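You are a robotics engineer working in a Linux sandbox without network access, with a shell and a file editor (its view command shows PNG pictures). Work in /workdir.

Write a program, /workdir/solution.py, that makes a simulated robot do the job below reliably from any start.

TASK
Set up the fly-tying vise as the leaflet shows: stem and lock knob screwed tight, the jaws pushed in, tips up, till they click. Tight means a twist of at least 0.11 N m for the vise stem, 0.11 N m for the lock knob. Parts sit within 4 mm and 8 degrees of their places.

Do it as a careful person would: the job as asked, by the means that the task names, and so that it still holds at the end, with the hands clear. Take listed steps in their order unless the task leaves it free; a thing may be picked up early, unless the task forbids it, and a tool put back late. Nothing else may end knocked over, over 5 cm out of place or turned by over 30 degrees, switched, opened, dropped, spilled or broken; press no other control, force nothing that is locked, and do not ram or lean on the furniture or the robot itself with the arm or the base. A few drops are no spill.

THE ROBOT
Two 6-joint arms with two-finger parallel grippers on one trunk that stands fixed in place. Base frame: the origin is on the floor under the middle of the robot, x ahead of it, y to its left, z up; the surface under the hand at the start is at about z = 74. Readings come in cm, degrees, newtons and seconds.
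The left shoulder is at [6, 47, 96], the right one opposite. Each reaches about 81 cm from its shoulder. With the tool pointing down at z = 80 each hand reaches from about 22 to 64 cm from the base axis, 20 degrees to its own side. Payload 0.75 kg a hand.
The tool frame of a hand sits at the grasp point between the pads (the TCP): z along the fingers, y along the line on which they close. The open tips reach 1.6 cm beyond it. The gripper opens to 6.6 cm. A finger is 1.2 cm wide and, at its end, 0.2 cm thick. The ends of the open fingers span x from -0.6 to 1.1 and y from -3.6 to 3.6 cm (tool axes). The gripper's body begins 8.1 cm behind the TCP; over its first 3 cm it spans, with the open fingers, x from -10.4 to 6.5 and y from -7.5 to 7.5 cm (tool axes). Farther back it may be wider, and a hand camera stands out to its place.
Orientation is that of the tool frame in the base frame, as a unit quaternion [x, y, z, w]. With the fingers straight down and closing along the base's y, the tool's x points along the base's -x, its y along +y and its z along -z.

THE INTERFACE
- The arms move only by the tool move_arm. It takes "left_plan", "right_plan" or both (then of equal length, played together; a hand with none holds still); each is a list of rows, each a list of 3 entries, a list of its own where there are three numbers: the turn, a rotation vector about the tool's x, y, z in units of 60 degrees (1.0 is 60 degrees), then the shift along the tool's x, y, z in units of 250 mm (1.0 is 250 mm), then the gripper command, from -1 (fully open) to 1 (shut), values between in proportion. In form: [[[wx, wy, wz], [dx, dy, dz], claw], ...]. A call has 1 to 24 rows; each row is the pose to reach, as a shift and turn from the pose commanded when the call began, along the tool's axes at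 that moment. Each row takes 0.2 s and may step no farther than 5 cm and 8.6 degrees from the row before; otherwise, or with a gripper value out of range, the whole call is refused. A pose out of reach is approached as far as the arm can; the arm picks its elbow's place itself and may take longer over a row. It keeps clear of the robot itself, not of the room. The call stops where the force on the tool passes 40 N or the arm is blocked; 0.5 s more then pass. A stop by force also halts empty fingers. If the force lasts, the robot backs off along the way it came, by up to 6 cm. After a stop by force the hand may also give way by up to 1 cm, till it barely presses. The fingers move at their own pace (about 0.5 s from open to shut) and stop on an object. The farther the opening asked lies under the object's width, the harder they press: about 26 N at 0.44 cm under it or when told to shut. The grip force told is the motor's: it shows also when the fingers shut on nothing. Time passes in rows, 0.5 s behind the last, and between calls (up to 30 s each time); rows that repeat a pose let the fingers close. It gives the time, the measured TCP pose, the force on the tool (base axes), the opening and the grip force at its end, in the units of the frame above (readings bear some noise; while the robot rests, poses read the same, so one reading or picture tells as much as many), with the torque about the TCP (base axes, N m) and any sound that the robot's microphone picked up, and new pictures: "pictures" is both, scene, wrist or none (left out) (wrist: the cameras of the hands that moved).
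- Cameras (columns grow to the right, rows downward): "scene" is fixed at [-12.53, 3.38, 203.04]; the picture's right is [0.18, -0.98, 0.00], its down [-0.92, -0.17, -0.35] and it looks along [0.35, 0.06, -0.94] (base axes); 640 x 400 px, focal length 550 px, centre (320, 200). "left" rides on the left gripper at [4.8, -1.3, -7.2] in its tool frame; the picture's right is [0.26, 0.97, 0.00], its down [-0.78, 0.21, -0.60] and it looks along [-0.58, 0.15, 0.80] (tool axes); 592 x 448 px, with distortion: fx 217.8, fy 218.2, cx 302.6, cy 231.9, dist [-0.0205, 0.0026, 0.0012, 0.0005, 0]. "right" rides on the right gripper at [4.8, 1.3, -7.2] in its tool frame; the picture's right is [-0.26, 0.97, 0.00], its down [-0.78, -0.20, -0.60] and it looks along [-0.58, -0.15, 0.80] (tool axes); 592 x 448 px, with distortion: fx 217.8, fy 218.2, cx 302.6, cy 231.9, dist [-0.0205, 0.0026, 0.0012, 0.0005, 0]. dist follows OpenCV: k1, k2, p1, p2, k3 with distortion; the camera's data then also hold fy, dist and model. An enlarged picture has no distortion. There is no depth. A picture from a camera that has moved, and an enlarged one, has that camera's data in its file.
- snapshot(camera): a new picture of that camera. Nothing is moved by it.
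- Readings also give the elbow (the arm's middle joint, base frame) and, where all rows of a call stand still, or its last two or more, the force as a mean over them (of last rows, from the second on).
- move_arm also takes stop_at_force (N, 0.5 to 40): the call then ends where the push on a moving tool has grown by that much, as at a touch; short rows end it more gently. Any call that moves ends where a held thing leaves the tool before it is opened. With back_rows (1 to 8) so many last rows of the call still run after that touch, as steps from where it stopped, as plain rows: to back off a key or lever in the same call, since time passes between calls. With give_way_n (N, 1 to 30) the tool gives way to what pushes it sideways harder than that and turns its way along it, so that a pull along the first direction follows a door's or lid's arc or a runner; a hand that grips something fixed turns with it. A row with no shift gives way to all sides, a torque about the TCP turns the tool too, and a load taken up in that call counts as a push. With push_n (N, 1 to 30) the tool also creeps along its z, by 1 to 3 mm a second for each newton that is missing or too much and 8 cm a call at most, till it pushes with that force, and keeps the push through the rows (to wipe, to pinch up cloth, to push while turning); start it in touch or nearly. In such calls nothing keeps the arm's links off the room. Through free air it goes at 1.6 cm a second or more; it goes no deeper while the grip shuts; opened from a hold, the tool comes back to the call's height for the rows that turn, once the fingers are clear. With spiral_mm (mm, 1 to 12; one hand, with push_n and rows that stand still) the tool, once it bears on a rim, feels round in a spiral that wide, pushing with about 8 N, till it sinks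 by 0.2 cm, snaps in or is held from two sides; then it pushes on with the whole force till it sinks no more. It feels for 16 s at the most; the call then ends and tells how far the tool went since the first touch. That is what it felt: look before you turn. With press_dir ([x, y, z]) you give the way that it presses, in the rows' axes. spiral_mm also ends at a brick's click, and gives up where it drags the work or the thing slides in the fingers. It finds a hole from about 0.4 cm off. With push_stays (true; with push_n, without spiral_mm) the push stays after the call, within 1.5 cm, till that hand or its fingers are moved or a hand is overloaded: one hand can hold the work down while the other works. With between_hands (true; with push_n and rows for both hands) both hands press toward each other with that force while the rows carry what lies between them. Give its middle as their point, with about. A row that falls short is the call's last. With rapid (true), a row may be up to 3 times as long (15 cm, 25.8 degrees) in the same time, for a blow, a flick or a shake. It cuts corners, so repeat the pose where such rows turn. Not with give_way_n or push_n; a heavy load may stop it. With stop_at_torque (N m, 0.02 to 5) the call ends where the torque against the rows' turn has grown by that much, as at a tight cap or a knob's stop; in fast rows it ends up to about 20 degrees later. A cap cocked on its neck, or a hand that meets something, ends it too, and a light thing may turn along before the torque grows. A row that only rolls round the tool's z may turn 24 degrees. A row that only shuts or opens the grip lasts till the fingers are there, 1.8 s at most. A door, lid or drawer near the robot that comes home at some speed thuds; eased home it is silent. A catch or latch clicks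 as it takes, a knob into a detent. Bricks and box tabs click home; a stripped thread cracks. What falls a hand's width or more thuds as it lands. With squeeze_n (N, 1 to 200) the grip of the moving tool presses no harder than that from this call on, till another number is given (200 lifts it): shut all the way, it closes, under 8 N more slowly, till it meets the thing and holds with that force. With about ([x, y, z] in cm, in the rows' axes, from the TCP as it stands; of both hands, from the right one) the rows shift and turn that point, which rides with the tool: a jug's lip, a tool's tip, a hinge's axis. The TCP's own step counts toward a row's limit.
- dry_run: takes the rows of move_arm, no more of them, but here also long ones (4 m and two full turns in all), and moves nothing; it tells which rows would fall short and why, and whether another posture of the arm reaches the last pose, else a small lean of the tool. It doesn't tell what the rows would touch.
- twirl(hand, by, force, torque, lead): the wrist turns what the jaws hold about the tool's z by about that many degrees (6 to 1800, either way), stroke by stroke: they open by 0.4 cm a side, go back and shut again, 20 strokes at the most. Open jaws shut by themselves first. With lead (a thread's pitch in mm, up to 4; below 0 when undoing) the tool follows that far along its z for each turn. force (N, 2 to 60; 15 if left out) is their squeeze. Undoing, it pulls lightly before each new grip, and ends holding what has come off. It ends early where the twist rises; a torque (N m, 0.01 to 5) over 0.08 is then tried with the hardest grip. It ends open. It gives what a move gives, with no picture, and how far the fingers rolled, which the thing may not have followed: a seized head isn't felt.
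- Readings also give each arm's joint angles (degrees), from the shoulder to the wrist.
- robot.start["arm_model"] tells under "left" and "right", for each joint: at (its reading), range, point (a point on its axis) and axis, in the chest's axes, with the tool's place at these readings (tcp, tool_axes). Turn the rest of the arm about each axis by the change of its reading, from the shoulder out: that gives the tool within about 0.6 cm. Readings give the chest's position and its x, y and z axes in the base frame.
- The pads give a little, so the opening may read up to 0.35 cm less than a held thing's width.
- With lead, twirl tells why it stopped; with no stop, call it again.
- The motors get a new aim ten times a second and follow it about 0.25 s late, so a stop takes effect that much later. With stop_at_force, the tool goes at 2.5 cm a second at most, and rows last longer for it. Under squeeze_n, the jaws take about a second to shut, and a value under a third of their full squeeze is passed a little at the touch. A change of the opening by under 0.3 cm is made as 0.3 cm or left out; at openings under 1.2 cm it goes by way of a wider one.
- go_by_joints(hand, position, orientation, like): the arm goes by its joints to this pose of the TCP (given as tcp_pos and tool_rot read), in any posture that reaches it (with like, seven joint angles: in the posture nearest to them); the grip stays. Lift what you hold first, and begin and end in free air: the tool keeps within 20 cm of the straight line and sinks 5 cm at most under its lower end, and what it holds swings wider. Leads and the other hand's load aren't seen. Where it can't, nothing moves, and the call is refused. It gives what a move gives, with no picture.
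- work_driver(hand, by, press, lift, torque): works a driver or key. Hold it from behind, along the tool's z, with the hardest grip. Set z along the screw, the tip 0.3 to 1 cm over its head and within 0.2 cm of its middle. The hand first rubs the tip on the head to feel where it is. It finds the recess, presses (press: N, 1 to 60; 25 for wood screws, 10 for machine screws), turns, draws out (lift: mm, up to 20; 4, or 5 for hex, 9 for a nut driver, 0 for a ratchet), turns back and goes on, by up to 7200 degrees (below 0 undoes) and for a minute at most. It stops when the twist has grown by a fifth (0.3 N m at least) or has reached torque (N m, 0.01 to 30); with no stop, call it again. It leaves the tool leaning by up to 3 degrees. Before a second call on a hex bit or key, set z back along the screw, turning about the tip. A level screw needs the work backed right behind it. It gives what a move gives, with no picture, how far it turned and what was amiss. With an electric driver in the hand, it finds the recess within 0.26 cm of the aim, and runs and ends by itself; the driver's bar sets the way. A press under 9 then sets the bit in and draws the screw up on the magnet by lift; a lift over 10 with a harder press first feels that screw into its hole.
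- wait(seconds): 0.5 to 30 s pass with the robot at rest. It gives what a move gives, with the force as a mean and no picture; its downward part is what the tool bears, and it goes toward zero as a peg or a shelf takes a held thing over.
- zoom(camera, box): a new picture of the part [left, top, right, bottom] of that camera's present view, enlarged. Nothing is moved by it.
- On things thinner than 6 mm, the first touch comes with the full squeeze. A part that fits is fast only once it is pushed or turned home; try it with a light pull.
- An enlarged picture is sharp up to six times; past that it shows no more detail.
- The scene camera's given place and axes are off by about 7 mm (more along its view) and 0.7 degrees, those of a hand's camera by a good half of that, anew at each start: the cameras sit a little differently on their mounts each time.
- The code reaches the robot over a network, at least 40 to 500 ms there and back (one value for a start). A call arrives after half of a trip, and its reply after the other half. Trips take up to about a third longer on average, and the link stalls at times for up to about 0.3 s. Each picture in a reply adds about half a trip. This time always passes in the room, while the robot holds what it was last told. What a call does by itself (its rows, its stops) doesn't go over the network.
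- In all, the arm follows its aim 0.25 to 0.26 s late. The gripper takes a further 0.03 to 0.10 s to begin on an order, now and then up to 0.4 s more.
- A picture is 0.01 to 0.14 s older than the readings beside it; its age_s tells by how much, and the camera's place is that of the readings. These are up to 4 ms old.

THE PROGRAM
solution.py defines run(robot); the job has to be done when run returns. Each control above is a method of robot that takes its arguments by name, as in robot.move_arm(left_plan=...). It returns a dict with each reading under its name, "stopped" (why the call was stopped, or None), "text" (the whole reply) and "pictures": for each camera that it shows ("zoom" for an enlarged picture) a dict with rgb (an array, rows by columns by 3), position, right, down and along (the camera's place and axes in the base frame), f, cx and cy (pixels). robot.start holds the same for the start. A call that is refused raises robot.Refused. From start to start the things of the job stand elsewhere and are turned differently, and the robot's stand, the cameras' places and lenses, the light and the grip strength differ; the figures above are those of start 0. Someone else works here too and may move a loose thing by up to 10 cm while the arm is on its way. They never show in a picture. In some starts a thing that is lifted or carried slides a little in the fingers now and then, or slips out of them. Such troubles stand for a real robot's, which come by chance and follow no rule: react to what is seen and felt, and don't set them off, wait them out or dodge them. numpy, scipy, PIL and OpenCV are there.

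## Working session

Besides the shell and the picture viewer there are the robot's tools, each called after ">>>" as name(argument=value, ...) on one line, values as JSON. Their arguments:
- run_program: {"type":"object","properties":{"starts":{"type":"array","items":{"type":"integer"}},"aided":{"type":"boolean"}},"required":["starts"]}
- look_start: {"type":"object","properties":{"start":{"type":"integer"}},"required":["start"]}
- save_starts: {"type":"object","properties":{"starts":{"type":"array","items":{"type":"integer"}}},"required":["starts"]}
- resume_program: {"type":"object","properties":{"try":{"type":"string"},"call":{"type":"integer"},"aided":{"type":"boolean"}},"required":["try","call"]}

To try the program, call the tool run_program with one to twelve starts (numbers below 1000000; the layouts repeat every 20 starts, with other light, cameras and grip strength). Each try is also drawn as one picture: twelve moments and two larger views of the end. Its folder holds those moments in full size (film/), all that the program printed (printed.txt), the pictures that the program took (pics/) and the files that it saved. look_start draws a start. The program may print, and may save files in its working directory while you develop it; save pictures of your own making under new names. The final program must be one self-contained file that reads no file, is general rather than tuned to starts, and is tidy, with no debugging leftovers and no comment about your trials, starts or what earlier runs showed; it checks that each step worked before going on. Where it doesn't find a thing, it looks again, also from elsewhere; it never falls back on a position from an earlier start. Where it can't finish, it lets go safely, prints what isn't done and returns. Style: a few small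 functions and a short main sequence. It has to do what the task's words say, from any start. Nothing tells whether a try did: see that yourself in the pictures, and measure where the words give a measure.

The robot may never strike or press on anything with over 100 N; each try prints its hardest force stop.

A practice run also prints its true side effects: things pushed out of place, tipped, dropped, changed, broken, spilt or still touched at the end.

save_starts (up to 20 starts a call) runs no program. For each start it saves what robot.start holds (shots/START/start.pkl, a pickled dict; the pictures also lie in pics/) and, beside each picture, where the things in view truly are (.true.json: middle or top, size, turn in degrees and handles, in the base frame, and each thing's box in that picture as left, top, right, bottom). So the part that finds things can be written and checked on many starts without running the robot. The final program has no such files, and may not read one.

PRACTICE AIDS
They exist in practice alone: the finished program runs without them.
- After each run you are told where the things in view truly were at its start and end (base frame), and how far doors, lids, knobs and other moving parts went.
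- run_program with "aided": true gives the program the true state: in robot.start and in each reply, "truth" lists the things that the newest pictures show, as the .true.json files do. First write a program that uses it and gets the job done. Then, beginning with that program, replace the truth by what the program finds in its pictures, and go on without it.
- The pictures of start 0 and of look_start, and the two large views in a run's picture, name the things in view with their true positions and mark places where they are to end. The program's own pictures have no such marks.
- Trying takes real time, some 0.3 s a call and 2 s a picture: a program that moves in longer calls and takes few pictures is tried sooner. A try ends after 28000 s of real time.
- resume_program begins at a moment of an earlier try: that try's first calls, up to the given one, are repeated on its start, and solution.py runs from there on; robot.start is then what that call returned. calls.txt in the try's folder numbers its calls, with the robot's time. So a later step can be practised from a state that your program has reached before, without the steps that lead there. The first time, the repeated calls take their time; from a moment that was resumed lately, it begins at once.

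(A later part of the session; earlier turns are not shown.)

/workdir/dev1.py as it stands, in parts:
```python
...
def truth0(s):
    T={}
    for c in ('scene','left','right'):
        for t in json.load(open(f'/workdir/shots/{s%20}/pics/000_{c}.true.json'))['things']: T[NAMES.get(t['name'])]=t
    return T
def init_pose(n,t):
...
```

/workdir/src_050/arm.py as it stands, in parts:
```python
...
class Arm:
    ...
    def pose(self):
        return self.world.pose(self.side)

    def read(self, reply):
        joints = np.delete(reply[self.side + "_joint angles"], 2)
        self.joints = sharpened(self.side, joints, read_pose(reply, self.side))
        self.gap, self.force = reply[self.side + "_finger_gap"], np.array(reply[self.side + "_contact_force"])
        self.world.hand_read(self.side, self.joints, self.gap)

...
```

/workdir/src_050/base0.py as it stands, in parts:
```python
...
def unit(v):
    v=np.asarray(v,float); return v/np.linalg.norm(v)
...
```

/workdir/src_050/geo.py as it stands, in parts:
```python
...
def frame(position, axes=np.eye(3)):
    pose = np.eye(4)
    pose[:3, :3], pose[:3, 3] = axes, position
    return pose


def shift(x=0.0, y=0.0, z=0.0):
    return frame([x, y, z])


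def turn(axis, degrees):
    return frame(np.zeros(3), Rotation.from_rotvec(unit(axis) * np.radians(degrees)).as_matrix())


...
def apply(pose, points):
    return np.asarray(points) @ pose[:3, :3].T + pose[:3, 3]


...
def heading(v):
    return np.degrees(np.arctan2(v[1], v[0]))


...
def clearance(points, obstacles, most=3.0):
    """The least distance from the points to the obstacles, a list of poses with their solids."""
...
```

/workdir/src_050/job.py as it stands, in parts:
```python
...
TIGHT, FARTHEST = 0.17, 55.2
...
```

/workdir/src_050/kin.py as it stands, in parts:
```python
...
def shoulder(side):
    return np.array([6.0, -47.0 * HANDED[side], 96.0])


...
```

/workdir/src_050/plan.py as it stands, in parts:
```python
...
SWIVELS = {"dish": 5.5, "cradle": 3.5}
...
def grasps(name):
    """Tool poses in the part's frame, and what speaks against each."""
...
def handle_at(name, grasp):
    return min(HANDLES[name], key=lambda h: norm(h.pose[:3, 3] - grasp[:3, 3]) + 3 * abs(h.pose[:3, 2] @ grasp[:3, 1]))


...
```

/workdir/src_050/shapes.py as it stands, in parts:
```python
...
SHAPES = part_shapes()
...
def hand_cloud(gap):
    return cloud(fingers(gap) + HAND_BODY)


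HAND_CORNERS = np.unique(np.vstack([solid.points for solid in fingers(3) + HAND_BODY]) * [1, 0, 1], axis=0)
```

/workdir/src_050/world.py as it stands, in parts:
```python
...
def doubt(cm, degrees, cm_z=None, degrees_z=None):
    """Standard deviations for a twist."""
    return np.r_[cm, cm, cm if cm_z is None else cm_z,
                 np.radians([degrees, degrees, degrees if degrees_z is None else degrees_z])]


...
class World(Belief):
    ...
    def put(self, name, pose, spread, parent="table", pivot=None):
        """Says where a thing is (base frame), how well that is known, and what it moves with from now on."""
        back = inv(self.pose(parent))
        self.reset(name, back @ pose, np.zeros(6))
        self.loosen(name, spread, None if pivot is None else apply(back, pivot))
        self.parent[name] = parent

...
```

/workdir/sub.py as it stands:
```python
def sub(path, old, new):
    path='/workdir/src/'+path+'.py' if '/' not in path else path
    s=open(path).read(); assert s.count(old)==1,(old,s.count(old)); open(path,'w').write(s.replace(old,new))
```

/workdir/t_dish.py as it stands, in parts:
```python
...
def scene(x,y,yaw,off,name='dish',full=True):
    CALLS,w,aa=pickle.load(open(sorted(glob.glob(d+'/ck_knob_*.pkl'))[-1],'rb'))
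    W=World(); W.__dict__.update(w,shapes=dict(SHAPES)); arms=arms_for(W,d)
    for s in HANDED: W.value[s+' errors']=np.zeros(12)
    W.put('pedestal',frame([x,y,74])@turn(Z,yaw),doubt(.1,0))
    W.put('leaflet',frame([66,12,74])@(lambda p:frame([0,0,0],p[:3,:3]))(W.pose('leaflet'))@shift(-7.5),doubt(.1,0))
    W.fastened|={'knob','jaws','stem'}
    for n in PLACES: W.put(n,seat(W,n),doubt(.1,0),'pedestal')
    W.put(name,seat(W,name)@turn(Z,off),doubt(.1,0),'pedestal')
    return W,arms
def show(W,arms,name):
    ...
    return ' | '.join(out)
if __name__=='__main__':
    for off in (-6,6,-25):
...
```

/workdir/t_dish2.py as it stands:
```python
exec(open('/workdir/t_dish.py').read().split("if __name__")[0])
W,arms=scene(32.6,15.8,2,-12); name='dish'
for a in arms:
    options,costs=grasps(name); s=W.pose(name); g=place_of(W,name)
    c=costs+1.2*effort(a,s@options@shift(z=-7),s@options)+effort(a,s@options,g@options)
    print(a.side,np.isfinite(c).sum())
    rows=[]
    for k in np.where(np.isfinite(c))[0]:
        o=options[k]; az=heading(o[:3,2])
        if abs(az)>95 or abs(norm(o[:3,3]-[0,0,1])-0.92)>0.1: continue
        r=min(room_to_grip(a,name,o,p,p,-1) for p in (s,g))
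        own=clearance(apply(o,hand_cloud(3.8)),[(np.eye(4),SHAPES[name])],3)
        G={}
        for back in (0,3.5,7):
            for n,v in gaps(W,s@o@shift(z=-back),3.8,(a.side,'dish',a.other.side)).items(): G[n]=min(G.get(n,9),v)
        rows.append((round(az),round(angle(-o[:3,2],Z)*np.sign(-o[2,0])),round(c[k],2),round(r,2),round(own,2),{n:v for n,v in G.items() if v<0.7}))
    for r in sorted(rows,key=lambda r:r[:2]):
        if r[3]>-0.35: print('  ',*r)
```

```bash
cd /workdir && for d in runs/04[5-9]_start*; do if [ -f $d/log.txt ]; then echo "$(basename $d) dishplans=$(grep -c 'plan dish' $d/log.txt) cradleplans=$(grep -c 'plan cradle' $d/log.txt) $(grep ' review ' $d/log.txt | head -1 | sed 's/array//g' | cut -c1-150)"; fi; done; for d in runs/050_start*; do echo $d $(tail -1 $d/calls.txt); done
```

```text
045_start120 dishplans=0 cradleplans=0 
045_start121 dishplans=0 cradleplans=0 
045_start122 dishplans=0 cradleplans=0 
045_start123 dishplans=0 cradleplans=0 
045_start124 dishplans=0 cradleplans=0 
045_start126 dishplans=0 cradleplans=0 
045_start128 dishplans=0 cradleplans=0 
045_start129 dishplans=0 cradleplans=0 
045_start130 dishplans=0 cradleplans=0 
045_start132 dishplans=0 cradleplans=0 
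045_start137 dishplans=0 cradleplans=0 
045_start138 dishplans=0 cradleplans=0 
046_start120 dishplans=1 cradleplans=1 
046_start121 dishplans=2 cradleplans=1 
046_start122 dishplans=2 cradleplans=1 [586 1060s] review True [([-0.03, -0.03,  0.  , -0.2 , -0.08,  0.13]), ([ 0.01, -0.03,  0.09, -0.16,  1.99,  1.15])]  TRUE ped (43.6 4.5 75.4; 171.0) 
046_start123 dishplans=2 cradleplans=4 [540 1000s] review True [([-0.1 ,  0.01, -0.32, -0.38,  0.76, -6.27]), ([ 0.06, -0.11, -0.37,  0.3 ,  1.44,  1.2 ])]  TRUE ped (43.2 12.0 75.4; 69.0) 
046_start124 dishplans=1 cradleplans=1 
046_start126 dishplans=2 cradleplans=2 
046_start128 dishplans=2 cradleplans=1 [577 926s] review True [([ 0.04,  0.15, -0.15, -0.45,  0.06, -0.38]), ([-0.16,  0.1 , -0.17, -0.12,  1.7 ,  2.58])]  TRUE ped (38.6 5.9 75.4; -146.0) 
046_start129 dishplans=1 cradleplans=1 
046_start130 dishplans=1 cradleplans=1 
046_start132 dishplans=2 cradleplans=1 [539 855s] review True [([-0.04,  0.06, -0.11,  0.61,  0.33, -1.68]), ([-0.07, -0.02, -0.13, -1.28,  2.36,  0.96])]  TRUE ped (43.0 12.5 75.4; 172.0) 
046_start137 dishplans=0 cradleplans=0 
046_start138 dishplans=2 cradleplans=2 
047_start200 dishplans=1 cradleplans=1 [518 821s] review True [([-0.01,  0.02, -0.08, -0.3 , -0.13,  3.18]), ([-0.01, -0.02, -0.14,  2.21,  2.11,  0.41])] 
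047_start201 dishplans=1 cradleplans=2 [473 861s] review True [([ 0.03,  0.01, -0.06, -0.  ,  0.26, -1.6 ]), ([ 0.01, -0.03, -0.06,  0.99,  3.  , 55.86])] 
047_start202 dishplans=1 cradleplans=1 
047_start203 dishplans=1 cradleplans=3 
047_start204 dishplans=1 cradleplans=3 [533 1075s] review True [([ 0.01,  0.01, -0.02,  0.1 ,  0.02, -1.35]), ([-0.04, -0.  , -0.02, -0.41,  2.29, -4.08])] 
047_start205 dishplans=0 cradleplans=0 
047_start206 dishplans=1 cradleplans=1 [473 836s] review True [([-0.01,  0.02,  0.01,  0.13,  0.03,  1.65]), ([-0.02,  0.01,  0.06,  0.19,  2.63,  0.18])] 
047_start207 dishplans=2 cradleplans=2 [526 832s] review True [([ 0.04, -0.01,  0.01,  0.43,  0.16, -0.97]), ([ 0.01,  0.01,  0.08,  0.58,  2.85, -6.88])] 
047_start208 dishplans=1 cradleplans=1 [517 813s] review True [([ 0.04,  0.22, -0.25,  0.43,  0.32, -2.16]), ([-0.09,  0.07, -0.12, -0.57,  2.61,  1.17])] 
047_start209 dishplans=1 cradleplans=1 [503 844s] review True [([ 0.01,  0.02,  0.01,  0.2 ,  0.11, -3.94]), ([ 0.01,  0.01,  0.06, -0.41,  2.47,  1.33])] 
047_start210 dishplans=1 cradleplans=1 [532 972s] review True [([ 0.03,  0.01, -0.  ,  0.03,  0.13,  2.16]), ([-0.  ,  0.01,  0.02,  0.21,  2.64,  1.74])] 
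047_start211 dishplans=1 cradleplans=1 [516 1025s] review True [([ 0.01, -0.05,  0.02,  0.32,  0.24, -0.97]), ([ 0.06, -0.01,  0.23, -1.52,  2.29,  0.41])] 
048_start200 dishplans=0 cradleplans=0 
048_start205 dishplans=0 cradleplans=0 
049_start152 dishplans=1 cradleplans=2 [536 981s] review True [([-0.05,  0.04, -0.12,  0.31, -0.6 , -2.17]), ([-0.12, -0.07, -0.08, -2.77,  2.47,  4.68])]  TRUE ped (43.1 12.5 75.4; 172.0) 
049_start153 dishplans=1 cradleplans=1 [740 1466s] review True [([-0.03,  0.03, -0.06, -0.12, -0.22,  3.26]), ([-0.01, -0.  , -0.07, -0.29,  1.93, -1.61])]  TRUE ped (35.8 14.8 75.4; 98.0) 
049_start154 dishplans=2 cradleplans=2 [614 953s] review True [([ 0.  ,  0.  , -0.01,  0.  , -0.15,  5.35]), ([-0.06, -0.02,  0.01,  0.08,  2.02,  5.18])]  TRUE ped (47.8 12.7 75.4; -154.0)
049_start155 dishplans=1 cradleplans=3 [915 1489s] review True [([ 0.04,  0.02, -0.05, -0.2 , -0.02, -3.15]), ([-0.02,  0.03, -0.01, -0.2 ,  2.45, -6.53])]  TRUE ped (41.4 10.4 75.4; -26.0)
049_start156 dishplans=8 cradleplans=1 [599 1229s] review True [([ 0.  , -0.01,  0.01,  0.05,  0.22, -1.8 ]), ([ 0.02, -0.05,  0.01, -0.27,  2.52, -1.27])]  TRUE ped (45.2 11.9 75.4; 20.0) 
049_start157 dishplans=1 cradleplans=1 [764 1147s] review True [([-0.02, -0.01, -0.05,  0.52,  0.27,  2.81]), ([ 0.  ,  0.01, -0.09, -0.61,  1.98, -2.74])]  TRUE ped (35.7 15.2 75.4; -173.0
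049_start158 dishplans=2 cradleplans=3 [697 1154s] review True [([-0.02, -0.02, -0.02,  0.35,  0.22, -5.81]), ([-0.05, -0.  ,  0.01,  0.43,  2.56, -2.99])]  TRUE ped (41.6 2.3 75.4; -178.0)
049_start159 dishplans=1 cradleplans=3 [521 963s] review True [([-0.01,  0.03,  0.03,  0.07,  0.13,  2.84]), ([-0.04,  0.05,  0.06,  0.34,  2.3 ,  3.69])]  TRUE ped (41.0 16.6 75.4; -91.0) 
049_start160 dishplans=1 cradleplans=3 [729 1334s] review True [([-0.02,  0.01, -0.05,  0.06,  0.14, -0.56]), ([-0.01,  0.02, -0.07,  1.82,  2.48, -5.79])]  TRUE ped (42.3 16.5 75.4; 8.0) d
049_start161 dishplans=1 cradleplans=1 [540 992s] review True [([ 0.13,  0.11, -0.25,  0.11, -0.06,  1.56]), ([-0.02,  0.06, -0.2 , -0.3 ,  2.07,  1.28])]  TRUE ped (37.1 13.7 75.4; -123.0)
049_start162 dishplans=1 cradleplans=1 [685 1121s] review True [([-0.01, -0.04, -0.05,  0.25,  0.18,  1.09]), ([-0.05, -0.  , -0.06, -0.21,  2.01,  0.1 ])]  TRUE ped (43.1 4.0 75.4; 173.0) 
049_start163 dishplans=4 cradleplans=3 [535 1027s] review True [([  0.01,   0.02,  -0.07,  -0.03,   0.18, -11.99]), ([ -0.03,   0.04,  -0.11,  -2.05,   3.17, -15.33])]  TRUE ped (43.1 12.0 
runs/050_start212 499 811.7 s move_arm
runs/050_start213 510 972.6 s move_arm
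runs/050_start214 626 1300.2 s move_arm
runs/050_start215 517 943.2 s move_arm
runs/050_start216 691 1193.3 s move_arm
runs/050_start217 1264 2131.7 s move_arm
runs/050_start218 670 1079.7 s move_arm
runs/050_start219 503 809.1 s move_arm
runs/050_start220 510 878.6 s move_arm
runs/050_start221 489 809.2 s move_arm
runs/050_start222 745 1174.4 s move_arm
runs/050_start223 489 961.4 s move_arm
```

```bash
cd /workdir && export OMP_NUM_THREADS=1 OPENBLAS_NUM_THREADS=1 && grep -n "grasps(\|handle_at(\|HANDLES" src/*.py && cat > t_dish3.py <<'EOF'
exec(open('/workdir/t_dish.py').read().split("if __name__")[0])
name=sys.argv[1]
for s in map(int,sys.argv[2:]):
    t=truth0(s); P=init_pose('pedestal',t['pedestal']); 
    for off in (-7,7):
        W,arms=scene(P[0,3],P[1,3],heading(P[:3,0]),off,name)
        if 'leaflet' in t: W.put('leaflet',init_pose('leaflet',t['leaflet']),doubt(.1,0))
        out=(P[:3,3]-shoulder('left'))*[1,1,0]
        if norm(out)>FARTHEST: W.value['pedestal']=frame(unit(out)*(FARTHEST-.7)-out)@W.value['pedestal']
        t0=time.time(); r=show(W,arms,name).split(' | '); r.sort(key=lambda x: float(x.split()[2]) if 'cost' in x else 99)
        print(s,P[:2,3],round(heading(P[:3,0])),off,r[0],'%.1fs'%(time.time()-t0),flush=True)
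EOF
(timeout 250 python3 t_dish3.py dish 0 1 2 3 4 5 6 7 8 9 > /tmp/a.txt 2>&1 &) ; timeout 250 python3 t_dish3.py dish 10 11 12 13 14 15 16 17 18 19 > /tmp/b.txt 2>&1; sleep 3; cat /tmp/a.txt /tmp/b.txt
```

```text
src/job.py:96:    arm.open_for(handle_at(name, grasp).width)
src/job.py:148:    centre_in_hand(arm, name, handle_at(name, grasp))
src/plan.py:6:HANDLES = {"pedestal": [Handle(shift(z=2.3), 2.76)], "dish": [Handle(shift(z=1), 2.2)],
src/plan.py:40:def grasps(name):
src/plan.py:43:    for handle in HANDLES[name]:
src/plan.py:46:        on_rest = (ways[:, 2, 3] + (ways[:, 2, :3] @ HAND_CORNERS.T).min(1) < -0.58) & (handle is HANDLES["jaws"][0])
src/plan.py:52:def handle_at(name, grasp):
src/plan.py:53:    return min(HANDLES[name], key=lambda h: norm(h.pose[:3, 3] - grasp[:3, 3]) + 3 * abs(h.pose[:3, 2] @ grasp[:3, 1]))
src/plan.py:67:    world, (held, width, *_), hand = arm.world, handle_at(name, grasp), pose @ grasp
src/plan.py:90:        options, costs = grasps(name)
0 [45.78 15.92] -174 -7 left none 0.9s
0 [45.78 15.92] -174 7 left none 1.1s
1 [39.94 10.04] 82 -7 right cost 1.92 az(part) 0 tilt 66 at [-0.74  0.    1.55] limb 1.33 room 0.63 1.8s
1 [39.94 10.04] 82 7 right cost 1.76 az(part) 0 tilt 75 at [-0.43  0.    1.32] limb 1.33 room 0.63 1.1s
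2 [39.86  5.39] -10 -7 left cost 1.74 az(part) -15 tilt 58 at [-0.31  0.08  1.43] limb 0.91 room 0.30 2.2s
2 [39.86  5.39] -10 7 left cost 1.26 az(part) -15 tilt 58 at [-0.31  0.08  1.43] limb 0.91 room 0.30 2.1s
3 [44.53 15.73] -111 -7 left cost 1.12 az(part) -0 tilt 50 at [-0.51  0.    1.17] limb 1.33 room 0.53 1.4s
3 [44.53 15.73] -111 7 left cost 0.90 az(part) -0 tilt 58 at [-0.11  0.    0.83] limb 0.99 room 0.63 1.0s
4 [36.7  5.6] -13 -7 left cost 2.95 az(part) 0 tilt 58 at [-0.32  0.    1.43] limb 1.33 room 0.41 1.8s
4 [36.7  5.6] -13 7 left cost 1.32 az(part) -15 tilt 58 at [-0.31  0.08  1.43] limb 0.91 room 0.30 1.9s
5 [49.2  12.13] 179 -7 left none 1.0s
5 [49.2  12.13] 179 7 left cost 5.42 az(part) 60 tilt 58 at [-0.54 -0.94  1.44] limb 0.07 room 0.04 0.9s
6 [41.58  9.63] 166 -7 right cost 4.16 az(part) -60 tilt 50 at [-0.38  0.65  1.89] limb 0.12 room 0.14 1.5s
6 [41.58  9.63] 166 7 right cost 5.45 az(part) -75 tilt 50 at [-0.19  0.73  1.89] limb -0.06 room 0.02 1.3s
7 [44.23 17.54] 169 -7 left none 1.1s
7 [44.23 17.54] 169 7 left none 1.1s
8 [35.51  3.88] 32 -7 left cost 2.06 az(part) -45 tilt 50 at [-0.53  0.53  1.89] limb 0.34 room 0.22 2.2s
8 [35.51  3.88] 32 7 left cost 1.94 az(part) -45 tilt 50 at [-0.53  0.53  1.89] limb 0.34 room 0.22 2.4s
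9 [53.5  12.85] 106 -7 left cost 3.38 az(part) -60 tilt 50 at [-0.38  0.65  1.89] limb 0.12 room 0.14 0.9s
9 [53.5  12.85] 106 7 left cost 4.79 az(part) -75 tilt 50 at [-0.19  0.73  1.89] limb -0.06 room 0.02 0.8s
10 [53.58 11.73] 166 -7 left none 0.8s
10 [53.58 11.73] 166 7 left none 0.8s
11 [45.64  8.65] -144 -7 left cost 2.67 az(part) 45 tilt 50 at [-0.53 -0.53  1.89] limb 0.34 room 0.16 1.2s
11 [45.64  8.65] -144 7 left cost 1.74 az(part) 30 tilt 58 at [-0.75 -0.43  1.31] limb 0.62 room 0.29 1.5s
12 [39.24 13.16] -8 -7 left cost 2.62 az(part) 45 tilt 50 at [-0.53 -0.53  1.89] limb 0.34 room 0.16 1.4s
12 [39.24 13.16] -8 7 left cost 3.71 az(part) 30 tilt 58 at [-0.57 -0.33  1.65] limb 0.67 room 0.06 1.6s
13 [34.81 18.54] -80 -7 left cost 0.75 az(part) -0 tilt 58 at [-0.11  0.    0.83] limb 0.99 room 0.63 0.9s
13 [34.81 18.54] -80 7 left cost 0.89 az(part) -0 tilt 58 at [-0.11  0.    0.83] limb 0.99 room 0.63 1.3s
14 [44.34 10.88] 27 -7 left cost 1.01 az(part) -15 tilt 58 at [-0.31  0.08  1.43] limb 0.91 room 0.30 1.7s
14 [44.34 10.88] 27 7 left cost 1.09 az(part) -15 tilt 58 at [-0.31  0.08  1.43] limb 0.91 room 0.30 1.4s
15 [44.73  7.34] 149 -7 right cost 2.81 az(part) -45 tilt 58 at [-0.61  0.61  1.78] limb 0.34 room 0.26 1.7s
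15 [44.73  7.34] 149 7 right cost 3.88 az(part) -60 tilt 50 at [-0.38  0.65  1.89] limb 0.12 room 0.14 1.5s
16 [48.88 12.8 ] -161 -7 left cost 4.89 az(part) 60 tilt 66 at [-0.48 -0.84  1.65] limb 0.14 room 0.04 1.0s
16 [48.88 12.8 ] -161 7 left cost 2.76 az(part) 45 tilt 50 at [-0.53 -0.53  1.89] limb 0.34 room 0.18 0.9s
17 [32.3  15.86] 2 -7 left cost 2.69 az(part) 45 tilt 50 at [-0.53 -0.53  1.89] limb 0.34 room 0.16 1.1s
17 [32.3  15.86] 2 7 right cost 4.39 az(part) 45 tilt 50 at [-0.53 -0.53  1.89] limb 0.34 room 0.18 1.1s
18 [38.7   0.96] 2 -7 left cost 1.16 az(part) -15 tilt 58 at [-0.31  0.08  1.43] limb 0.91 room 0.30 2.0s
18 [38.7   0.96] 2 7 left cost 1.10 az(part) -15 tilt 58 at [-0.31  0.08  1.43] limb 0.91 room 0.30 1.5s
19 [41.17 12.8 ] 91 -7 right cost 2.08 az(part) 0 tilt 66 at [-0.74  0.    1.55] limb 1.33 room 0.63 1.0s
19 [41.17 12.8 ] 91 7 right cost 2.37 az(part) -15 tilt 66 at [-0.72  0.19  1.55] limb 1.06 room 0.38 1.2s
```

```bash
cd /workdir && export OMP_NUM_THREADS=1 OPENBLAS_NUM_THREADS=1 && cat > /tmp/e3.py <<'EOF'
from sub import sub
sub('plan','''# Where a part may be gripped: round about the z of this pose, or flat across its y. Some handles are makeshift ones.
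Handle = collections.namedtuple("Handle", "pose width cost flat", defaults=(0, False))
MAKESHIFT = 1.5
HANDLES = {"pedestal": [Handle(shift(z=2.3), 2.76)], "dish": [Handle(shift(z=1), 2.2)],
''','''# Where a part may be gripped: round about the z of this pose, or flat across its y, and how low the hand may reach.
# Some handles are makeshift ones. The rim of the dish serves only to turn it once the head is in the way.
Handle = collections.namedtuple("Handle", "pose width cost flat floor rim", defaults=(0, False, -np.inf, False))
MAKESHIFT = 1.5
HANDLES = {"pedestal": [Handle(shift(z=2.3), 2.76)],
           "dish": [Handle(shift(z=1), 2.2), *[Handle(shift(5.4, 0, 1.3) @ turn(Z, yaw) @ shift(y=3.05), 0.34, RIM, True, 0.4, True)
                                               for yaw in range(-210, 31, 30)]],
'''.replace('RIM','0.5'))
sub('plan','''"jaws": [Handle(shift(3.9), 1.52, 0, True),''','''"jaws": [Handle(shift(3.9), 1.52, 0, True, -0.58),''')
sub('plan','''def grasps(name):
    """Tool poses in the part's frame, and what speaks against each."""
    poses, costs = [], []
    for handle in HANDLES[name]:
''','''def grasps(name, with_rim):
    """Tool poses in the part's frame, and what speaks against each."""
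    poses, costs = [], []
    for handle in [handle for handle in HANDLES[name] if with_rim or not handle.rim]:
''')
sub('plan','''        on_rest = (ways[:, 2, 3] + (ways[:, 2, :3] @ HAND_CORNERS.T).min(1) < -0.58) & (handle is HANDLES["jaws"][0])
        poses.append(ways[~on_rest])
        costs.append((handle.cost + np.resize([0, 0.08, 0.2, 0.56], len(ways)) + 0.35 * (ways[:, 2, 0] > 0.3))[~on_rest])
''','''        fit = ways[:, 2, 3] + (ways[:, 2, :3] @ HAND_CORNERS.T).min(1) >= handle.floor
        fit &= (ways[:, 2, 2] < -0.5) | (not handle.rim)
        poses.append(ways[fit])
        costs.append((handle.cost + np.resize([0, 0.08, 0.2, 0.56], len(ways)) + 0.35 * (ways[:, 2, 0] > 0.3))[fit])
''')
sub('plan','''    world, (held, width, *_), hand = arm.world, handle_at(name, grasp), pose @ grasp
''','''    world, (held, width, *_, rim), hand = arm.world, handle_at(name, grasp), pose @ grasp
''')
sub('plan','''    room = min(clearance(apply(grasp, open_hand), [(np.eye(4), SHAPES[name])], 0.6) + 0.1,
''','''    room = min(clearance(apply(grasp, open_hand), [(np.eye(4), limbs if rim else SHAPES[name])], 0.6) + 0.1,
''')
sub('plan','''    if name in SWIVELS and world.parent.get("head") == "pedestal":
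        room = min(room, clearance(apply(hand, hand_cloud(width)), [(world.pose("head"), SHAPES["head"])]) - 0.4)
''','''    if under_head(world, name):
        room = min(room, clearance(apply(hand, hand_cloud(width)), [(world.pose("head"), SHAPES["head"])]) - 0.4,
                   clearance(apply(grasp, open_hand), [(np.eye(4), limbs)]) - 0.25 * (name == "dish"))
''')
sub('plan','''def room_to_grip(''','''def under_head(world, name):
    return name in SWIVELS and world.parent.get(name) == world.parent.get("head") == "pedestal"


def room_to_grip(''')
sub('plan','''        options, costs = grasps(name)
''','''        options, costs = grasps(name, under_head(arm.world, name))
''')
EOF
PYTHONPATH=/workdir python3 /tmp/e3.py; sed -i 's/options,costs=grasps(name)/options,costs=grasps(name,True)/' t_dish2.py
(timeout 250 python3 t_dish3.py dish 0 1 2 3 4 5 6 7 8 9 > /tmp/a.txt 2>&1 &) ; timeout 250 python3 t_dish3.py dish 10 11 12 13 14 15 16 17 18 19 > /tmp/b.txt 2>&1; sleep 3; cat /tmp/a.txt /tmp/b.txt
```

```text
0 [45.78 15.92] -174 -7 right cost 2.99 az(part) -90 tilt 58 at [8.45 0.66 1.95] limb 3.00 room 0.39 1.2s
0 [45.78 15.92] -174 7 left cost 1.50 az(part) 180 tilt 58 at [6.06 3.05 1.95] limb 2.39 room 0.39 1.1s
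1 [39.94 10.04] 82 -7 right cost 1.92 az(part) 0 tilt 66 at [-0.74  0.    1.55] limb 1.33 room 0.63 1.6s
1 [39.94 10.04] 82 7 right cost 1.76 az(part) 0 tilt 75 at [-0.43  0.    1.32] limb 1.33 room 0.63 1.2s
2 [39.86  5.39] -10 -7 left cost 1.74 az(part) -15 tilt 58 at [-0.31  0.08  1.43] limb 0.91 room 0.30 2.6s
2 [39.86  5.39] -10 7 left cost 1.26 az(part) -15 tilt 58 at [-0.31  0.08  1.43] limb 0.91 room 0.30 2.6s
3 [44.53 15.73] -111 -7 left cost 1.12 az(part) -0 tilt 50 at [-0.51  0.    1.17] limb 1.33 room 0.53 1.4s
3 [44.53 15.73] -111 7 left cost 0.90 az(part) -0 tilt 58 at [-0.11  0.    0.83] limb 0.99 room 0.63 1.1s
4 [36.7  5.6] -13 -7 left cost 2.95 az(part) 0 tilt 58 at [-0.32  0.    1.43] limb 1.33 room 0.41 2.2s
4 [36.7  5.6] -13 7 left cost 1.32 az(part) -15 tilt 58 at [-0.31  0.08  1.43] limb 0.91 room 0.30 2.3s
5 [49.2  12.13] 179 -7 left cost 2.65 az(part) 180 tilt 58 at [6.06 3.05 1.95] limb 2.39 room 0.18 1.1s
5 [49.2  12.13] 179 7 left cost 1.53 az(part) 180 tilt 58 at [6.06 3.05 1.95] limb 2.39 room 0.39 1.1s
6 [41.58  9.63] 166 -7 left cost 1.56 az(part) -150 tilt 58 at [4.44 2.97 1.95] limb 1.48 room 0.39 1.1s
6 [41.58  9.63] 166 7 right cost 1.98 az(part) -60 tilt 50 at [7.67 2.18 2.19] limb 2.24 room 0.70 1.5s
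7 [44.23 17.54] 169 -7 left cost 1.51 az(part) -150 tilt 58 at [4.44 2.97 1.95] limb 1.48 room 0.39 1.0s
7 [44.23 17.54] 169 7 left cost 1.51 az(part) -150 tilt 58 at [4.44 2.97 1.95] limb 1.48 room 0.39 1.1s
8 [35.51  3.88] 32 -7 left cost 1.65 az(part) -120 tilt 58 at [ 8.37 -0.96  1.95] limb 3.00 room 0.27 2.6s
8 [35.51  3.88] 32 7 left cost 1.47 az(part) -150 tilt 58 at [4.44 2.97 1.95] limb 1.48 room 0.39 2.5s
9 [53.5  12.85] 106 -7 left cost 1.54 az(part) -60 tilt 58 at [7.71 2.09 1.95] limb 2.07 room 0.39 0.9s
9 [53.5  12.85] 106 7 left cost 1.48 az(part) -90 tilt 58 at [8.45 0.66 1.95] limb 3.00 room 0.39 0.8s
10 [53.58 11.73] 166 -7 left cost 1.50 az(part) -150 tilt 58 at [4.44 2.97 1.95] limb 1.48 room 0.39 1.2s
10 [53.58 11.73] 166 7 left cost 1.60 az(part) -150 tilt 58 at [4.44 2.97 1.95] limb 1.48 room 0.39 1.1s
11 [45.64  8.65] -144 -7 right cost 2.00 az(part) -120 tilt 58 at [ 8.37 -0.96  1.95] limb 3.00 room 0.27 1.3s
11 [45.64  8.65] -144 7 left cost 1.74 az(part) 30 tilt 58 at [-0.75 -0.43  1.31] limb 0.62 room 0.29 1.4s
12 [39.24 13.16] -8 -7 left cost 3.17 az(part) 0 tilt 58 at [-0.32  0.    1.43] limb 1.33 room 0.41 1.5s
12 [39.24 13.16] -8 7 left cost 3.71 az(part) 30 tilt 58 at [-0.57 -0.33  1.65] limb 0.67 room 0.06 1.8s
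13 [34.81 18.54] -80 -7 left cost 0.75 az(part) -0 tilt 58 at [-0.11  0.    0.83] limb 0.99 room 0.63 1.1s
13 [34.81 18.54] -80 7 left cost 0.89 az(part) -0 tilt 58 at [-0.11  0.    0.83] limb 0.99 room 0.63 1.3s
14 [44.34 10.88] 27 -7 left cost 1.01 az(part) -15 tilt 58 at [-0.31  0.08  1.43] limb 0.91 room 0.30 1.5s
14 [44.34 10.88] 27 7 left cost 1.09 az(part) -15 tilt 58 at [-0.31  0.08  1.43] limb 0.91 room 0.30 1.4s
15 [44.73  7.34] 149 -7 left cost 1.57 az(part) -150 tilt 58 at [4.44 2.97 1.95] limb 1.48 room 0.39 1.4s
15 [44.73  7.34] 149 7 left cost 1.55 az(part) -150 tilt 58 at [4.44 2.97 1.95] limb 1.48 room 0.39 1.2s
16 [48.88 12.8 ] -161 -7 left cost 2.21 az(part) -180 tilt 58 at [ 6.06 -3.05  1.95] limb 2.39 room 0.39 1.3s
16 [48.88 12.8 ] -161 7 left cost 2.29 az(part) -180 tilt 58 at [ 6.06 -3.05  1.95] limb 2.39 room 0.23 1.1s
17 [32.3  15.86] 2 -7 left cost 3.67 az(part) 45 tilt 50 at [-0.53 -0.53  1.89] limb 0.34 room 0.09 1.6s
17 [32.3  15.86] 2 7 left cost 1.49 az(part) -120 tilt 58 at [ 8.37 -0.96  1.95] limb 3.00 room 0.39 1.6s
18 [38.7   0.96] 2 -7 left cost 1.16 az(part) -15 tilt 58 at [-0.31  0.08  1.43] limb 0.91 room 0.30 2.4s
18 [38.7   0.96] 2 7 left cost 1.10 az(part) -15 tilt 58 at [-0.31  0.08  1.43] limb 0.91 room 0.30 2.2s
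19 [41.17 12.8 ] 91 -7 right cost 2.08 az(part) 0 tilt 66 at [-0.74  0.    1.55] limb 1.33 room 0.63 1.2s
19 [41.17 12.8 ] 91 7 right cost 2.37 az(part) -15 tilt 66 at [-0.72  0.19  1.55] limb 1.06 room 0.38 1.4s
```

```bash
cd /workdir && export OMP_NUM_THREADS=1 OPENBLAS_NUM_THREADS=1 && cat > /tmp/e4.py <<'EOF'
from sub import sub
sub('plan','''           "dish": [Handle(shift(z=1), 2.2), *[Handle(shift(5.4, 0, 1.3) @ turn(Z, yaw) @ shift(y=3.05), 0.34, 0.5, True, 0.4, True)
                                               for yaw in range(-210, 31, 30)]],
''','''           "dish": [Handle(shift(z=1), 2.2),
                    *[Handle(shift(5.4, 0, 1.75) @ turn(Z, yaw) @ shift(y=3.05), 0.45, 0.7, True, 0.45, True)
                      for yaw in range(-210, 31, 30)]],
''')
sub('plan','''        fit = ways[:, 2, 3] + (ways[:, 2, :3] @ HAND_CORNERS.T).min(1) >= handle.floor
        fit &= (ways[:, 2, 2] < -0.5) | (not handle.rim)
''','''        lowest, steep = ways[:, 2, 3] + (ways[:, 2, :3] @ HAND_CORNERS.T).min(1), ways[:, 2, :3] @ [0.1, 0, 1] < -0.55
        fit = (lowest >= handle.floor) & (steep & (lowest < handle.floor + 0.35) if handle.rim else True)
''')
EOF
PYTHONPATH=/workdir python3 /tmp/e4.py
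(timeout 250 python3 t_dish3.py dish 0 2 4 5 6 7 8 9 > /tmp/a.txt 2>&1 &) ; timeout 250 python3 t_dish3.py dish 10 11 12 15 16 17 > /tmp/b.txt 2>&1; sleep 8; cat /tmp/a.txt /tmp/b.txt; (timeout 250 python3 t_dish3.py cradle 0 1 2 3 4 5 6 7 8 9 > /tmp/a.txt 2>&1 &) ; timeout 250 python3 t_dish3.py cradle 10 11 12 13 14 15 16 17 18 19 > /tmp/b.txt 2>&1; sleep 5; cat /tmp/a.txt /tmp/b.txt; ls exp; cat src/find.py | sed -n 120,206p
```

```text
0 [45.78 15.92] -174 -7 right cost 2.88 az(part) -90 tilt 58 at [8.45 0.32 2.18] limb 3.00 room 0.62 1.0s
0 [45.78 15.92] -174 7 right cost 2.94 az(part) -90 tilt 58 at [8.45 0.32 2.18] limb 3.00 room 0.62 1.0s
2 [39.86  5.39] -10 -7 left cost 1.74 az(part) -15 tilt 58 at [-0.31  0.08  1.43] limb 0.91 room 0.30 2.4s
2 [39.86  5.39] -10 7 left cost 1.26 az(part) -15 tilt 58 at [-0.31  0.08  1.43] limb 0.91 room 0.30 2.0s
4 [36.7  5.6] -13 -7 left cost 2.95 az(part) 0 tilt 58 at [-0.32  0.    1.43] limb 1.33 room 0.41 1.9s
4 [36.7  5.6] -13 7 left cost 1.32 az(part) -15 tilt 58 at [-0.31  0.08  1.43] limb 0.91 room 0.30 2.1s
5 [49.2  12.13] 179 -7 left cost 1.67 az(part) -150 tilt 50 at [4.1  2.77 2.22] limb 1.25 room 0.37 1.0s
5 [49.2  12.13] 179 7 left cost 1.57 az(part) 180 tilt 58 at [5.72 3.05 2.18] limb 2.06 room 0.62 1.3s
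6 [41.58  9.63] 166 -7 right cost 1.86 az(part) -60 tilt 58 at [7.88 1.8  2.18] limb 2.03 room 0.62 1.1s
6 [41.58  9.63] 166 7 right cost 1.76 az(part) -150 tilt 50 at [4.1  2.77 2.22] limb 1.25 room 0.70 1.0s
7 [44.23 17.54] 169 -7 left cost 1.48 az(part) -150 tilt 50 at [4.1  2.77 2.22] limb 1.25 room 0.37 1.2s
7 [44.23 17.54] 169 7 left cost 1.33 az(part) -150 tilt 42 at [4.04 2.73 2.26] limb 1.31 room 0.70 1.0s
8 [35.51  3.88] 32 -7 left cost 1.58 az(part) -150 tilt 50 at [4.1  2.77 2.22] limb 1.25 room 0.37 2.2s
8 [35.51  3.88] 32 7 left cost 1.14 az(part) -150 tilt 50 at [4.1  2.77 2.22] limb 1.25 room 0.70 2.0s
9 [53.5  12.85] 106 -7 left cost 1.36 az(part) -60 tilt 58 at [7.88 1.8  2.18] limb 2.03 room 0.62 1.0s
9 [53.5  12.85] 106 7 left cost 1.16 az(part) -90 tilt 50 at [8.45 0.25 2.22] limb 3.00 room 0.70 0.7s
10 [53.58 11.73] 166 -7 left cost 1.33 az(part) -150 tilt 58 at [4.15 2.8  2.18] limb 1.21 room 0.62 1.1s
10 [53.58 11.73] 166 7 left cost 1.25 az(part) -150 tilt 50 at [4.1  2.77 2.22] limb 1.25 room 0.70 0.9s
11 [45.64  8.65] -144 -7 right cost 2.45 az(part) -90 tilt 58 at [8.45 0.32 2.18] limb 3.00 room 0.62 1.6s
11 [45.64  8.65] -144 7 left cost 1.74 az(part) 30 tilt 58 at [-0.75 -0.43  1.31] limb 0.62 room 0.29 1.3s
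12 [39.24 13.16] -8 -7 left cost 3.17 az(part) 0 tilt 58 at [-0.32  0.    1.43] limb 1.33 room 0.41 1.3s
12 [39.24 13.16] -8 7 left cost 3.71 az(part) 30 tilt 58 at [-0.57 -0.33  1.65] limb 0.67 room 0.06 1.4s
15 [44.73  7.34] 149 -7 left cost 1.40 az(part) -150 tilt 58 at [4.15 2.8  2.18] limb 1.21 room 0.62 1.4s
15 [44.73  7.34] 149 7 left cost 1.22 az(part) -150 tilt 50 at [4.1  2.77 2.22] limb 1.25 room 0.70 1.1s
16 [48.88 12.8 ] -161 -7 right cost 2.98 az(part) -90 tilt 58 at [8.45 0.32 2.18] limb 3.00 room 0.62 1.1s
16 [48.88 12.8 ] -161 7 right cost 2.52 az(part) 180 tilt 58 at [5.72 3.05 2.18] limb 2.06 room 0.62 1.1s
17 [32.3  15.86] 2 -7 left cost 3.67 az(part) 45 tilt 50 at [-0.53 -0.53  1.89] limb 0.34 room 0.09 1.5s
17 [32.3  15.86] 2 7 left cost 1.42 az(part) -150 tilt 42 at [4.04 2.73 2.26] limb 1.31 room 0.70 1.7s
0 [45.78 15.92] -174 -7 left cost 2.16 az(part) 131 tilt 53 at [ 2.83 -0.07  1.17] limb 0.33 room 0.33 2.0s
0 [45.78 15.92] -174 7 left cost 3.72 az(part) 122 tilt 50 at [ 2.82 -0.06  1.16] limb 0.94 room 0.14 2.1s
1 [39.94 10.04] 82 -7 left cost 0.82 az(part) -15 tilt 75 at [ 0.05 -0.01  1.19] limb 1.26 room 0.39 1.9s
1 [39.94 10.04] 82 7 left cost 0.96 az(part) -15 tilt 75 at [-0.42  0.11  1.32] limb 1.38 room 0.52 2.0s
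2 [39.86  5.39] -10 -7 left cost 0.93 az(part) -15 tilt 75 at [-0.05  0.01  0.81] limb 1.25 room 0.41 3.0s
2 [39.86  5.39] -10 7 left cost 1.08 az(part) -15 tilt 75 at [-0.52  0.14  0.94] limb 1.37 room 0.54 3.1s
3 [44.53 15.73] -111 -7 right cost 3.14 az(part) -115 tilt 76 at [6.82 0.08 1.12] limb 1.98 room 0.62 2.3s
3 [44.53 15.73] -111 7 right cost 3.00 az(part) -123 tilt 77 at [6.83 0.1  1.13] limb 1.50 room 0.57 2.1s
4 [36.7  5.6] -13 -7 left cost 0.91 az(part) -15 tilt 75 at [-0.05  0.01  0.81] limb 1.25 room 0.41 3.4s
4 [36.7  5.6] -13 7 left cost 1.06 az(part) -15 tilt 75 at [-0.52  0.14  0.94] limb 1.37 room 0.54 2.8s
5 [49.2  12.13] 179 -7 left cost 2.79 az(part) 141 tilt 43 at [ 2.83 -0.05  1.19] limb 0.28 room 0.28 1.8s
5 [49.2  12.13] 179 7 left cost 2.21 az(part) 131 tilt 53 at [ 2.83 -0.07  1.17] limb 0.33 room 0.33 1.9s
6 [41.58  9.63] 166 -7 right cost 1.24 az(part) -15 tilt 75 at [-0.42  0.11  1.32] limb 1.38 room 0.47 2.1s
6 [41.58  9.63] 166 7 right cost 1.37 az(part) -30 tilt 75 at [-0.71  0.41  1.43] limb 1.10 room 0.33 2.4s
7 [44.23 17.54] 169 -7 left cost 2.73 az(part) 141 tilt 43 at [ 2.83 -0.05  1.19] limb 0.28 room 0.28 1.9s
7 [44.23 17.54] 169 7 left cost 2.16 az(part) 131 tilt 53 at [ 2.83 -0.07  1.17] limb 0.33 room 0.33 1.8s
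8 [35.51  3.88] 32 -7 left cost 0.91 az(part) 15 tilt 75 at [0.05 0.01 1.19] limb 1.26 room 0.41 2.2s
8 [35.51  3.88] 32 7 left cost 0.84 az(part) 0 tilt 75 at [0.05 0.   1.19] limb 1.75 room 0.44 1.9s
9 [53.5  12.85] 106 -7 left cost 1.05 az(part) -30 tilt 75 at [-0.71  0.41  1.43] limb 1.10 room 0.33 1.8s
9 [53.5  12.85] 106 7 left cost 1.30 az(part) -30 tilt 75 at [-0.71  0.41  1.43] limb 1.10 room 0.33 1.7s
10 [53.58 11.73] 166 -7 right cost 4.22 az(part) -45 tilt 75 at [-0.75  0.75  1.49] limb 0.81 room 0.23 2.1s
10 [53.58 11.73] 166 7 left cost 3.10 az(part) 149 tilt 48 at [ 3.17 -0.26  1.54] limb 0.19 room 0.19 1.9s
11 [45.64  8.65] -144 -7 left cost 2.27 az(part) 115 tilt 76 at [ 2.82 -0.08  1.12] limb 0.98 room 0.32 2.6s
11 [45.64  8.65] -144 7 right cost 3.01 az(part) -131 tilt 79 at [ 7.15 -0.12  1.07] limb 0.54 room 0.35 2.8s
12 [39.24 13.16] -8 -7 left cost 0.87 az(part) -15 tilt 75 at [-0.05  0.01  0.81] limb 1.25 room 0.41 2.5s
12 [39.24 13.16] -8 7 left cost 1.05 az(part) -15 tilt 75 at [-0.05  0.01  0.81] limb 1.25 room 0.41 2.2s
13 [34.81 18.54] -80 -7 left cost 0.93 az(part) 15 tilt 75 at [0.05 0.01 1.19] limb 1.26 room 0.41 2.3s
13 [34.81 18.54] -80 7 left cost 0.85 az(part) 15 tilt 75 at [-0.52 -0.14  0.94] limb 1.37 room 0.54 2.1s
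14 [44.34 10.88] 27 -7 left cost 0.88 az(part) 15 tilt 75 at [-0.52 -0.14  0.94] limb 1.37 room 0.54 2.3s
14 [44.34 10.88] 27 7 left cost 0.85 az(part) 15 tilt 75 at [0.05 0.01 1.19] limb 1.26 room 0.36 1.4s
15 [44.73  7.34] 149 -7 right cost 1.20 az(part) 0 tilt 75 at [-0.82  0.    1.43] limb 1.75 room 0.62 1.8s
15 [44.73  7.34] 149 7 right cost 1.10 az(part) -15 tilt 75 at [-0.42  0.11  1.32] limb 1.38 room 0.52 1.9s
16 [48.88 12.8 ] -161 -7 left cost 2.23 az(part) 122 tilt 50 at [ 2.82 -0.06  1.16] limb 0.94 room 0.46 2.1s
16 [48.88 12.8 ] -161 7 left cost 2.09 az(part) 117 tilt 63 at [ 2.82 -0.07  1.14] limb 0.95 room 0.48 2.2s
17 [32.3  15.86] 2 -7 left cost 2.18 az(part) -30 tilt 66 at [-0.47  0.27  1.02] limb 0.87 room 0.18 2.2s
17 [32.3  15.86] 2 7 right cost 2.63 az(part) 131 tilt 79 at [ 3.47 -0.25  1.17] limb 0.75 room 0.62 1.4s
18 [38.7   0.96] 2 -7 left cost 1.22 az(part) -30 tilt 75 at [-0.8   0.46  1.04] limb 1.08 room 0.33 2.5s
18 [38.7   0.96] 2 7 left cost 1.22 az(part) 15 tilt 75 at [0.05 0.01 1.19] limb 1.26 room 0.36 3.0s
19 [41.17 12.8 ] 91 -7 left cost 0.84 az(part) -15 tilt 75 at [ 0.05 -0.01  1.19] limb 1.26 room 0.39 1.8s
19 [41.17 12.8 ] 91 7 left cost 1.08 az(part) -30 tilt 75 at [-0.71  0.41  1.43] limb 1.10 room 0.33 1.8s
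all1.py
cal1.py
devlib.py
drop.py
fine.py
fine2.py
fric.py
jaws1.py
none.py
redo.py
redo2.py
reseat.py
stem1.py
stem2.py
stem3.py
stem4.py
stiff.py
survey.py
survey1.py
survey2.py
t1.py
tw1.py
tw2.py
tw3.py
tw4.py
tw5.py
    leaflet = [thing for other, thing in world.obstacles([]).items() if other == "leaflet"]
    for _, picture, pose, pivot in rough[:14]:
        if len(trials) < 6 and not any(support > 0.3 and distance(pose, trial.pose(name)) < 2.5
                                       for support, trial in trials):
            trial = world.fork()
            trial.put(name, pose, doubt(0.25 + 0.1 * size, lean, 0.3 * (lean > 0), 7), pivot=pivot)
            trial.tie(picture, name)
            support = evidence(trial, sorted(pictures, key=lambda p: p is not picture), name)
            afloat = max(abs((trial.pose(name) - pose)[2, 3]) - 0.6, 0)
            cutting = clearance(apply(trial.pose(name), cloud(SHAPES[name])), leaflet) < 0.2
            odds = 0.55 if name == "stem" and pose[2, 2] < 0.5 else 0.8 if pose[2, 2] < -0.5 else 1
            trials.append((odds * support - afloat / 2 - cutting / 3, trial))
    return trials


def trials_on_vise(world, pictures, name):
    """Like trials_on_table, for a part that may be on the vise."""
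    (place, way, run), rough, trials = PLACES[name], [], []
    scenes = [world.scene(picture) for picture in pictures]
    step = 2 if name == "cradle" else 10
    yaws = [0] if name in ROUND or name == "jaws" else range(0, 360, step)
    for short in np.arange(0, 0.1 if name in SWIVELS and "knob" in world.fastened else run, 0.7):
        for pose in spun(place @ frame(-way * short), yaws):
            outlines = [Outline(picture, scene[HOSTS[name]][0] @ pose, SHAPES[name], scene.values(), 70)
                        for picture, scene in zip(pictures, scenes)]
            support = sum(o.shown * (0.6 - o.misfit(o.pixels, 0.3 * o.scales)) for o in outlines if o.shown > 0.1)
            rough.append((support + 0.03 * (short == 0), world.pose(HOSTS[name]) @ pose))
    for support, pose in sorted(rough, key=lambda guess: -guess[0])[:4]:
        trial = world.fork()
        trial.put(name, pose, doubt(0.3 if name == "jaws" else 0.05, 1.5, 0.3, step / 2), "pedestal")
        trials.append((evidence(trial, pictures, name) + (name == "cradle") * support / 2, trial))
    return trials


def trials_in_hand(world, pictures, name):
    """Like trials_on_table, for a part that may have slid down or swung in the hand that took the first picture."""
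    picture, side, was, rough, trials = pictures[0], pictures[0].side, world.value[name], [], []
    scene, hand = world.scene(picture), world.pose(side)
    for cm, degrees in itertools.product(np.arange(-1, min(0.4 * SIZES[name], 5), 0.35), range(-60, 61, 5)):
        held = frame(-cm * unit(hand[2, :3] * (X + Z))) @ turn(Y, degrees) @ was
        outline = Outline(picture, scene[side][0] @ held, SHAPES[name], scene.values(), 70)
        if outline.shown > 0.1:
            rough.append((outline.misfit(outline.pixels, 0.25 * outline.scales) + distance(held, was) / 200, held))
    for held in [was] + [held for _, held in sorted(rough, key=lambda guess: guess[0])[:4]]:
        trial = world.fork()
        trial.put(name, hand @ held, np.r_[0.25, 0.07, 0.25, np.radians([1.2, 4, 1.2])], side, hand[:3, 3])
        trials.append((evidence(trial, pictures, name, 0.1) - 0.04 * bool(trials), trial))
    return trials


def discover(world, pictures, name, searches=(trials_on_table,), least=0.12):
    """Looks for a thing all over some pictures, and learns its pose if it is found. Tells whether it was."""
    blank = world.fork()
    blank.parent.pop(name, None)
    trials = [trial for search_for in searches for trial in search_for(blank, pictures, name)]
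    support, best = max(trials, key=lambda trial: trial[0], default=(0, None))
    log('discover', name, [round(float(s), 2) for s, _ in trials], best and (best.parent[name], err(np.eye(4), best.pose(name))), truth(name))  #dev
    if support > least:
        world.__dict__ = best.__dict__
    return support > least


def lies_otherwise(world, picture, name):
    """Tells whether a close picture shows a part on the table to lie otherwise than was thought, and learns how."""
    trial, support = world.fork(), evidence(world.fork(), [picture], name)
    if support > 0.25 or not discover(trial, [picture], name, least=max(support + 0.03, 0.04)):
        return False
    tipped = angle(world.pose(name)[:3, 2], trial.pose(name)[:3, 2]) > 30
    if not tipped and evidence(trial.fork(), [picture], name) < max(support + 0.3, 0.2):
        return False
    world.__dict__ = trial.__dict__
    return True


def take_stock(world, pictures, on_vise=None):
    """Checks the things on the table against some pictures, and seeks the missing. Gives those that have vanished."""
    gone = []
    for name in sorted(RESTS, key=lambda name: name == on_vise):
        if name not in world.parent:
            mounted = name == on_vise and world.knows(HOSTS.get(name, ""))
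            discover(world, pictures, name, [trials_on_table] + [trials_on_vise] * mounted)
        elif world.parent[name] == "table":
            trial, showing = world.fork(), [p for p in pictures if world.outline(p, name).shown > 0.6]
            trial.loosen(name, STRAYS["table"])
            if evidence(trial, showing, name) > 0.08:
                world.__dict__ = trial.__dict__
            elif showing and not discover(world, pictures, name, least=0.3 if world.riders(name) else 0.12):
```

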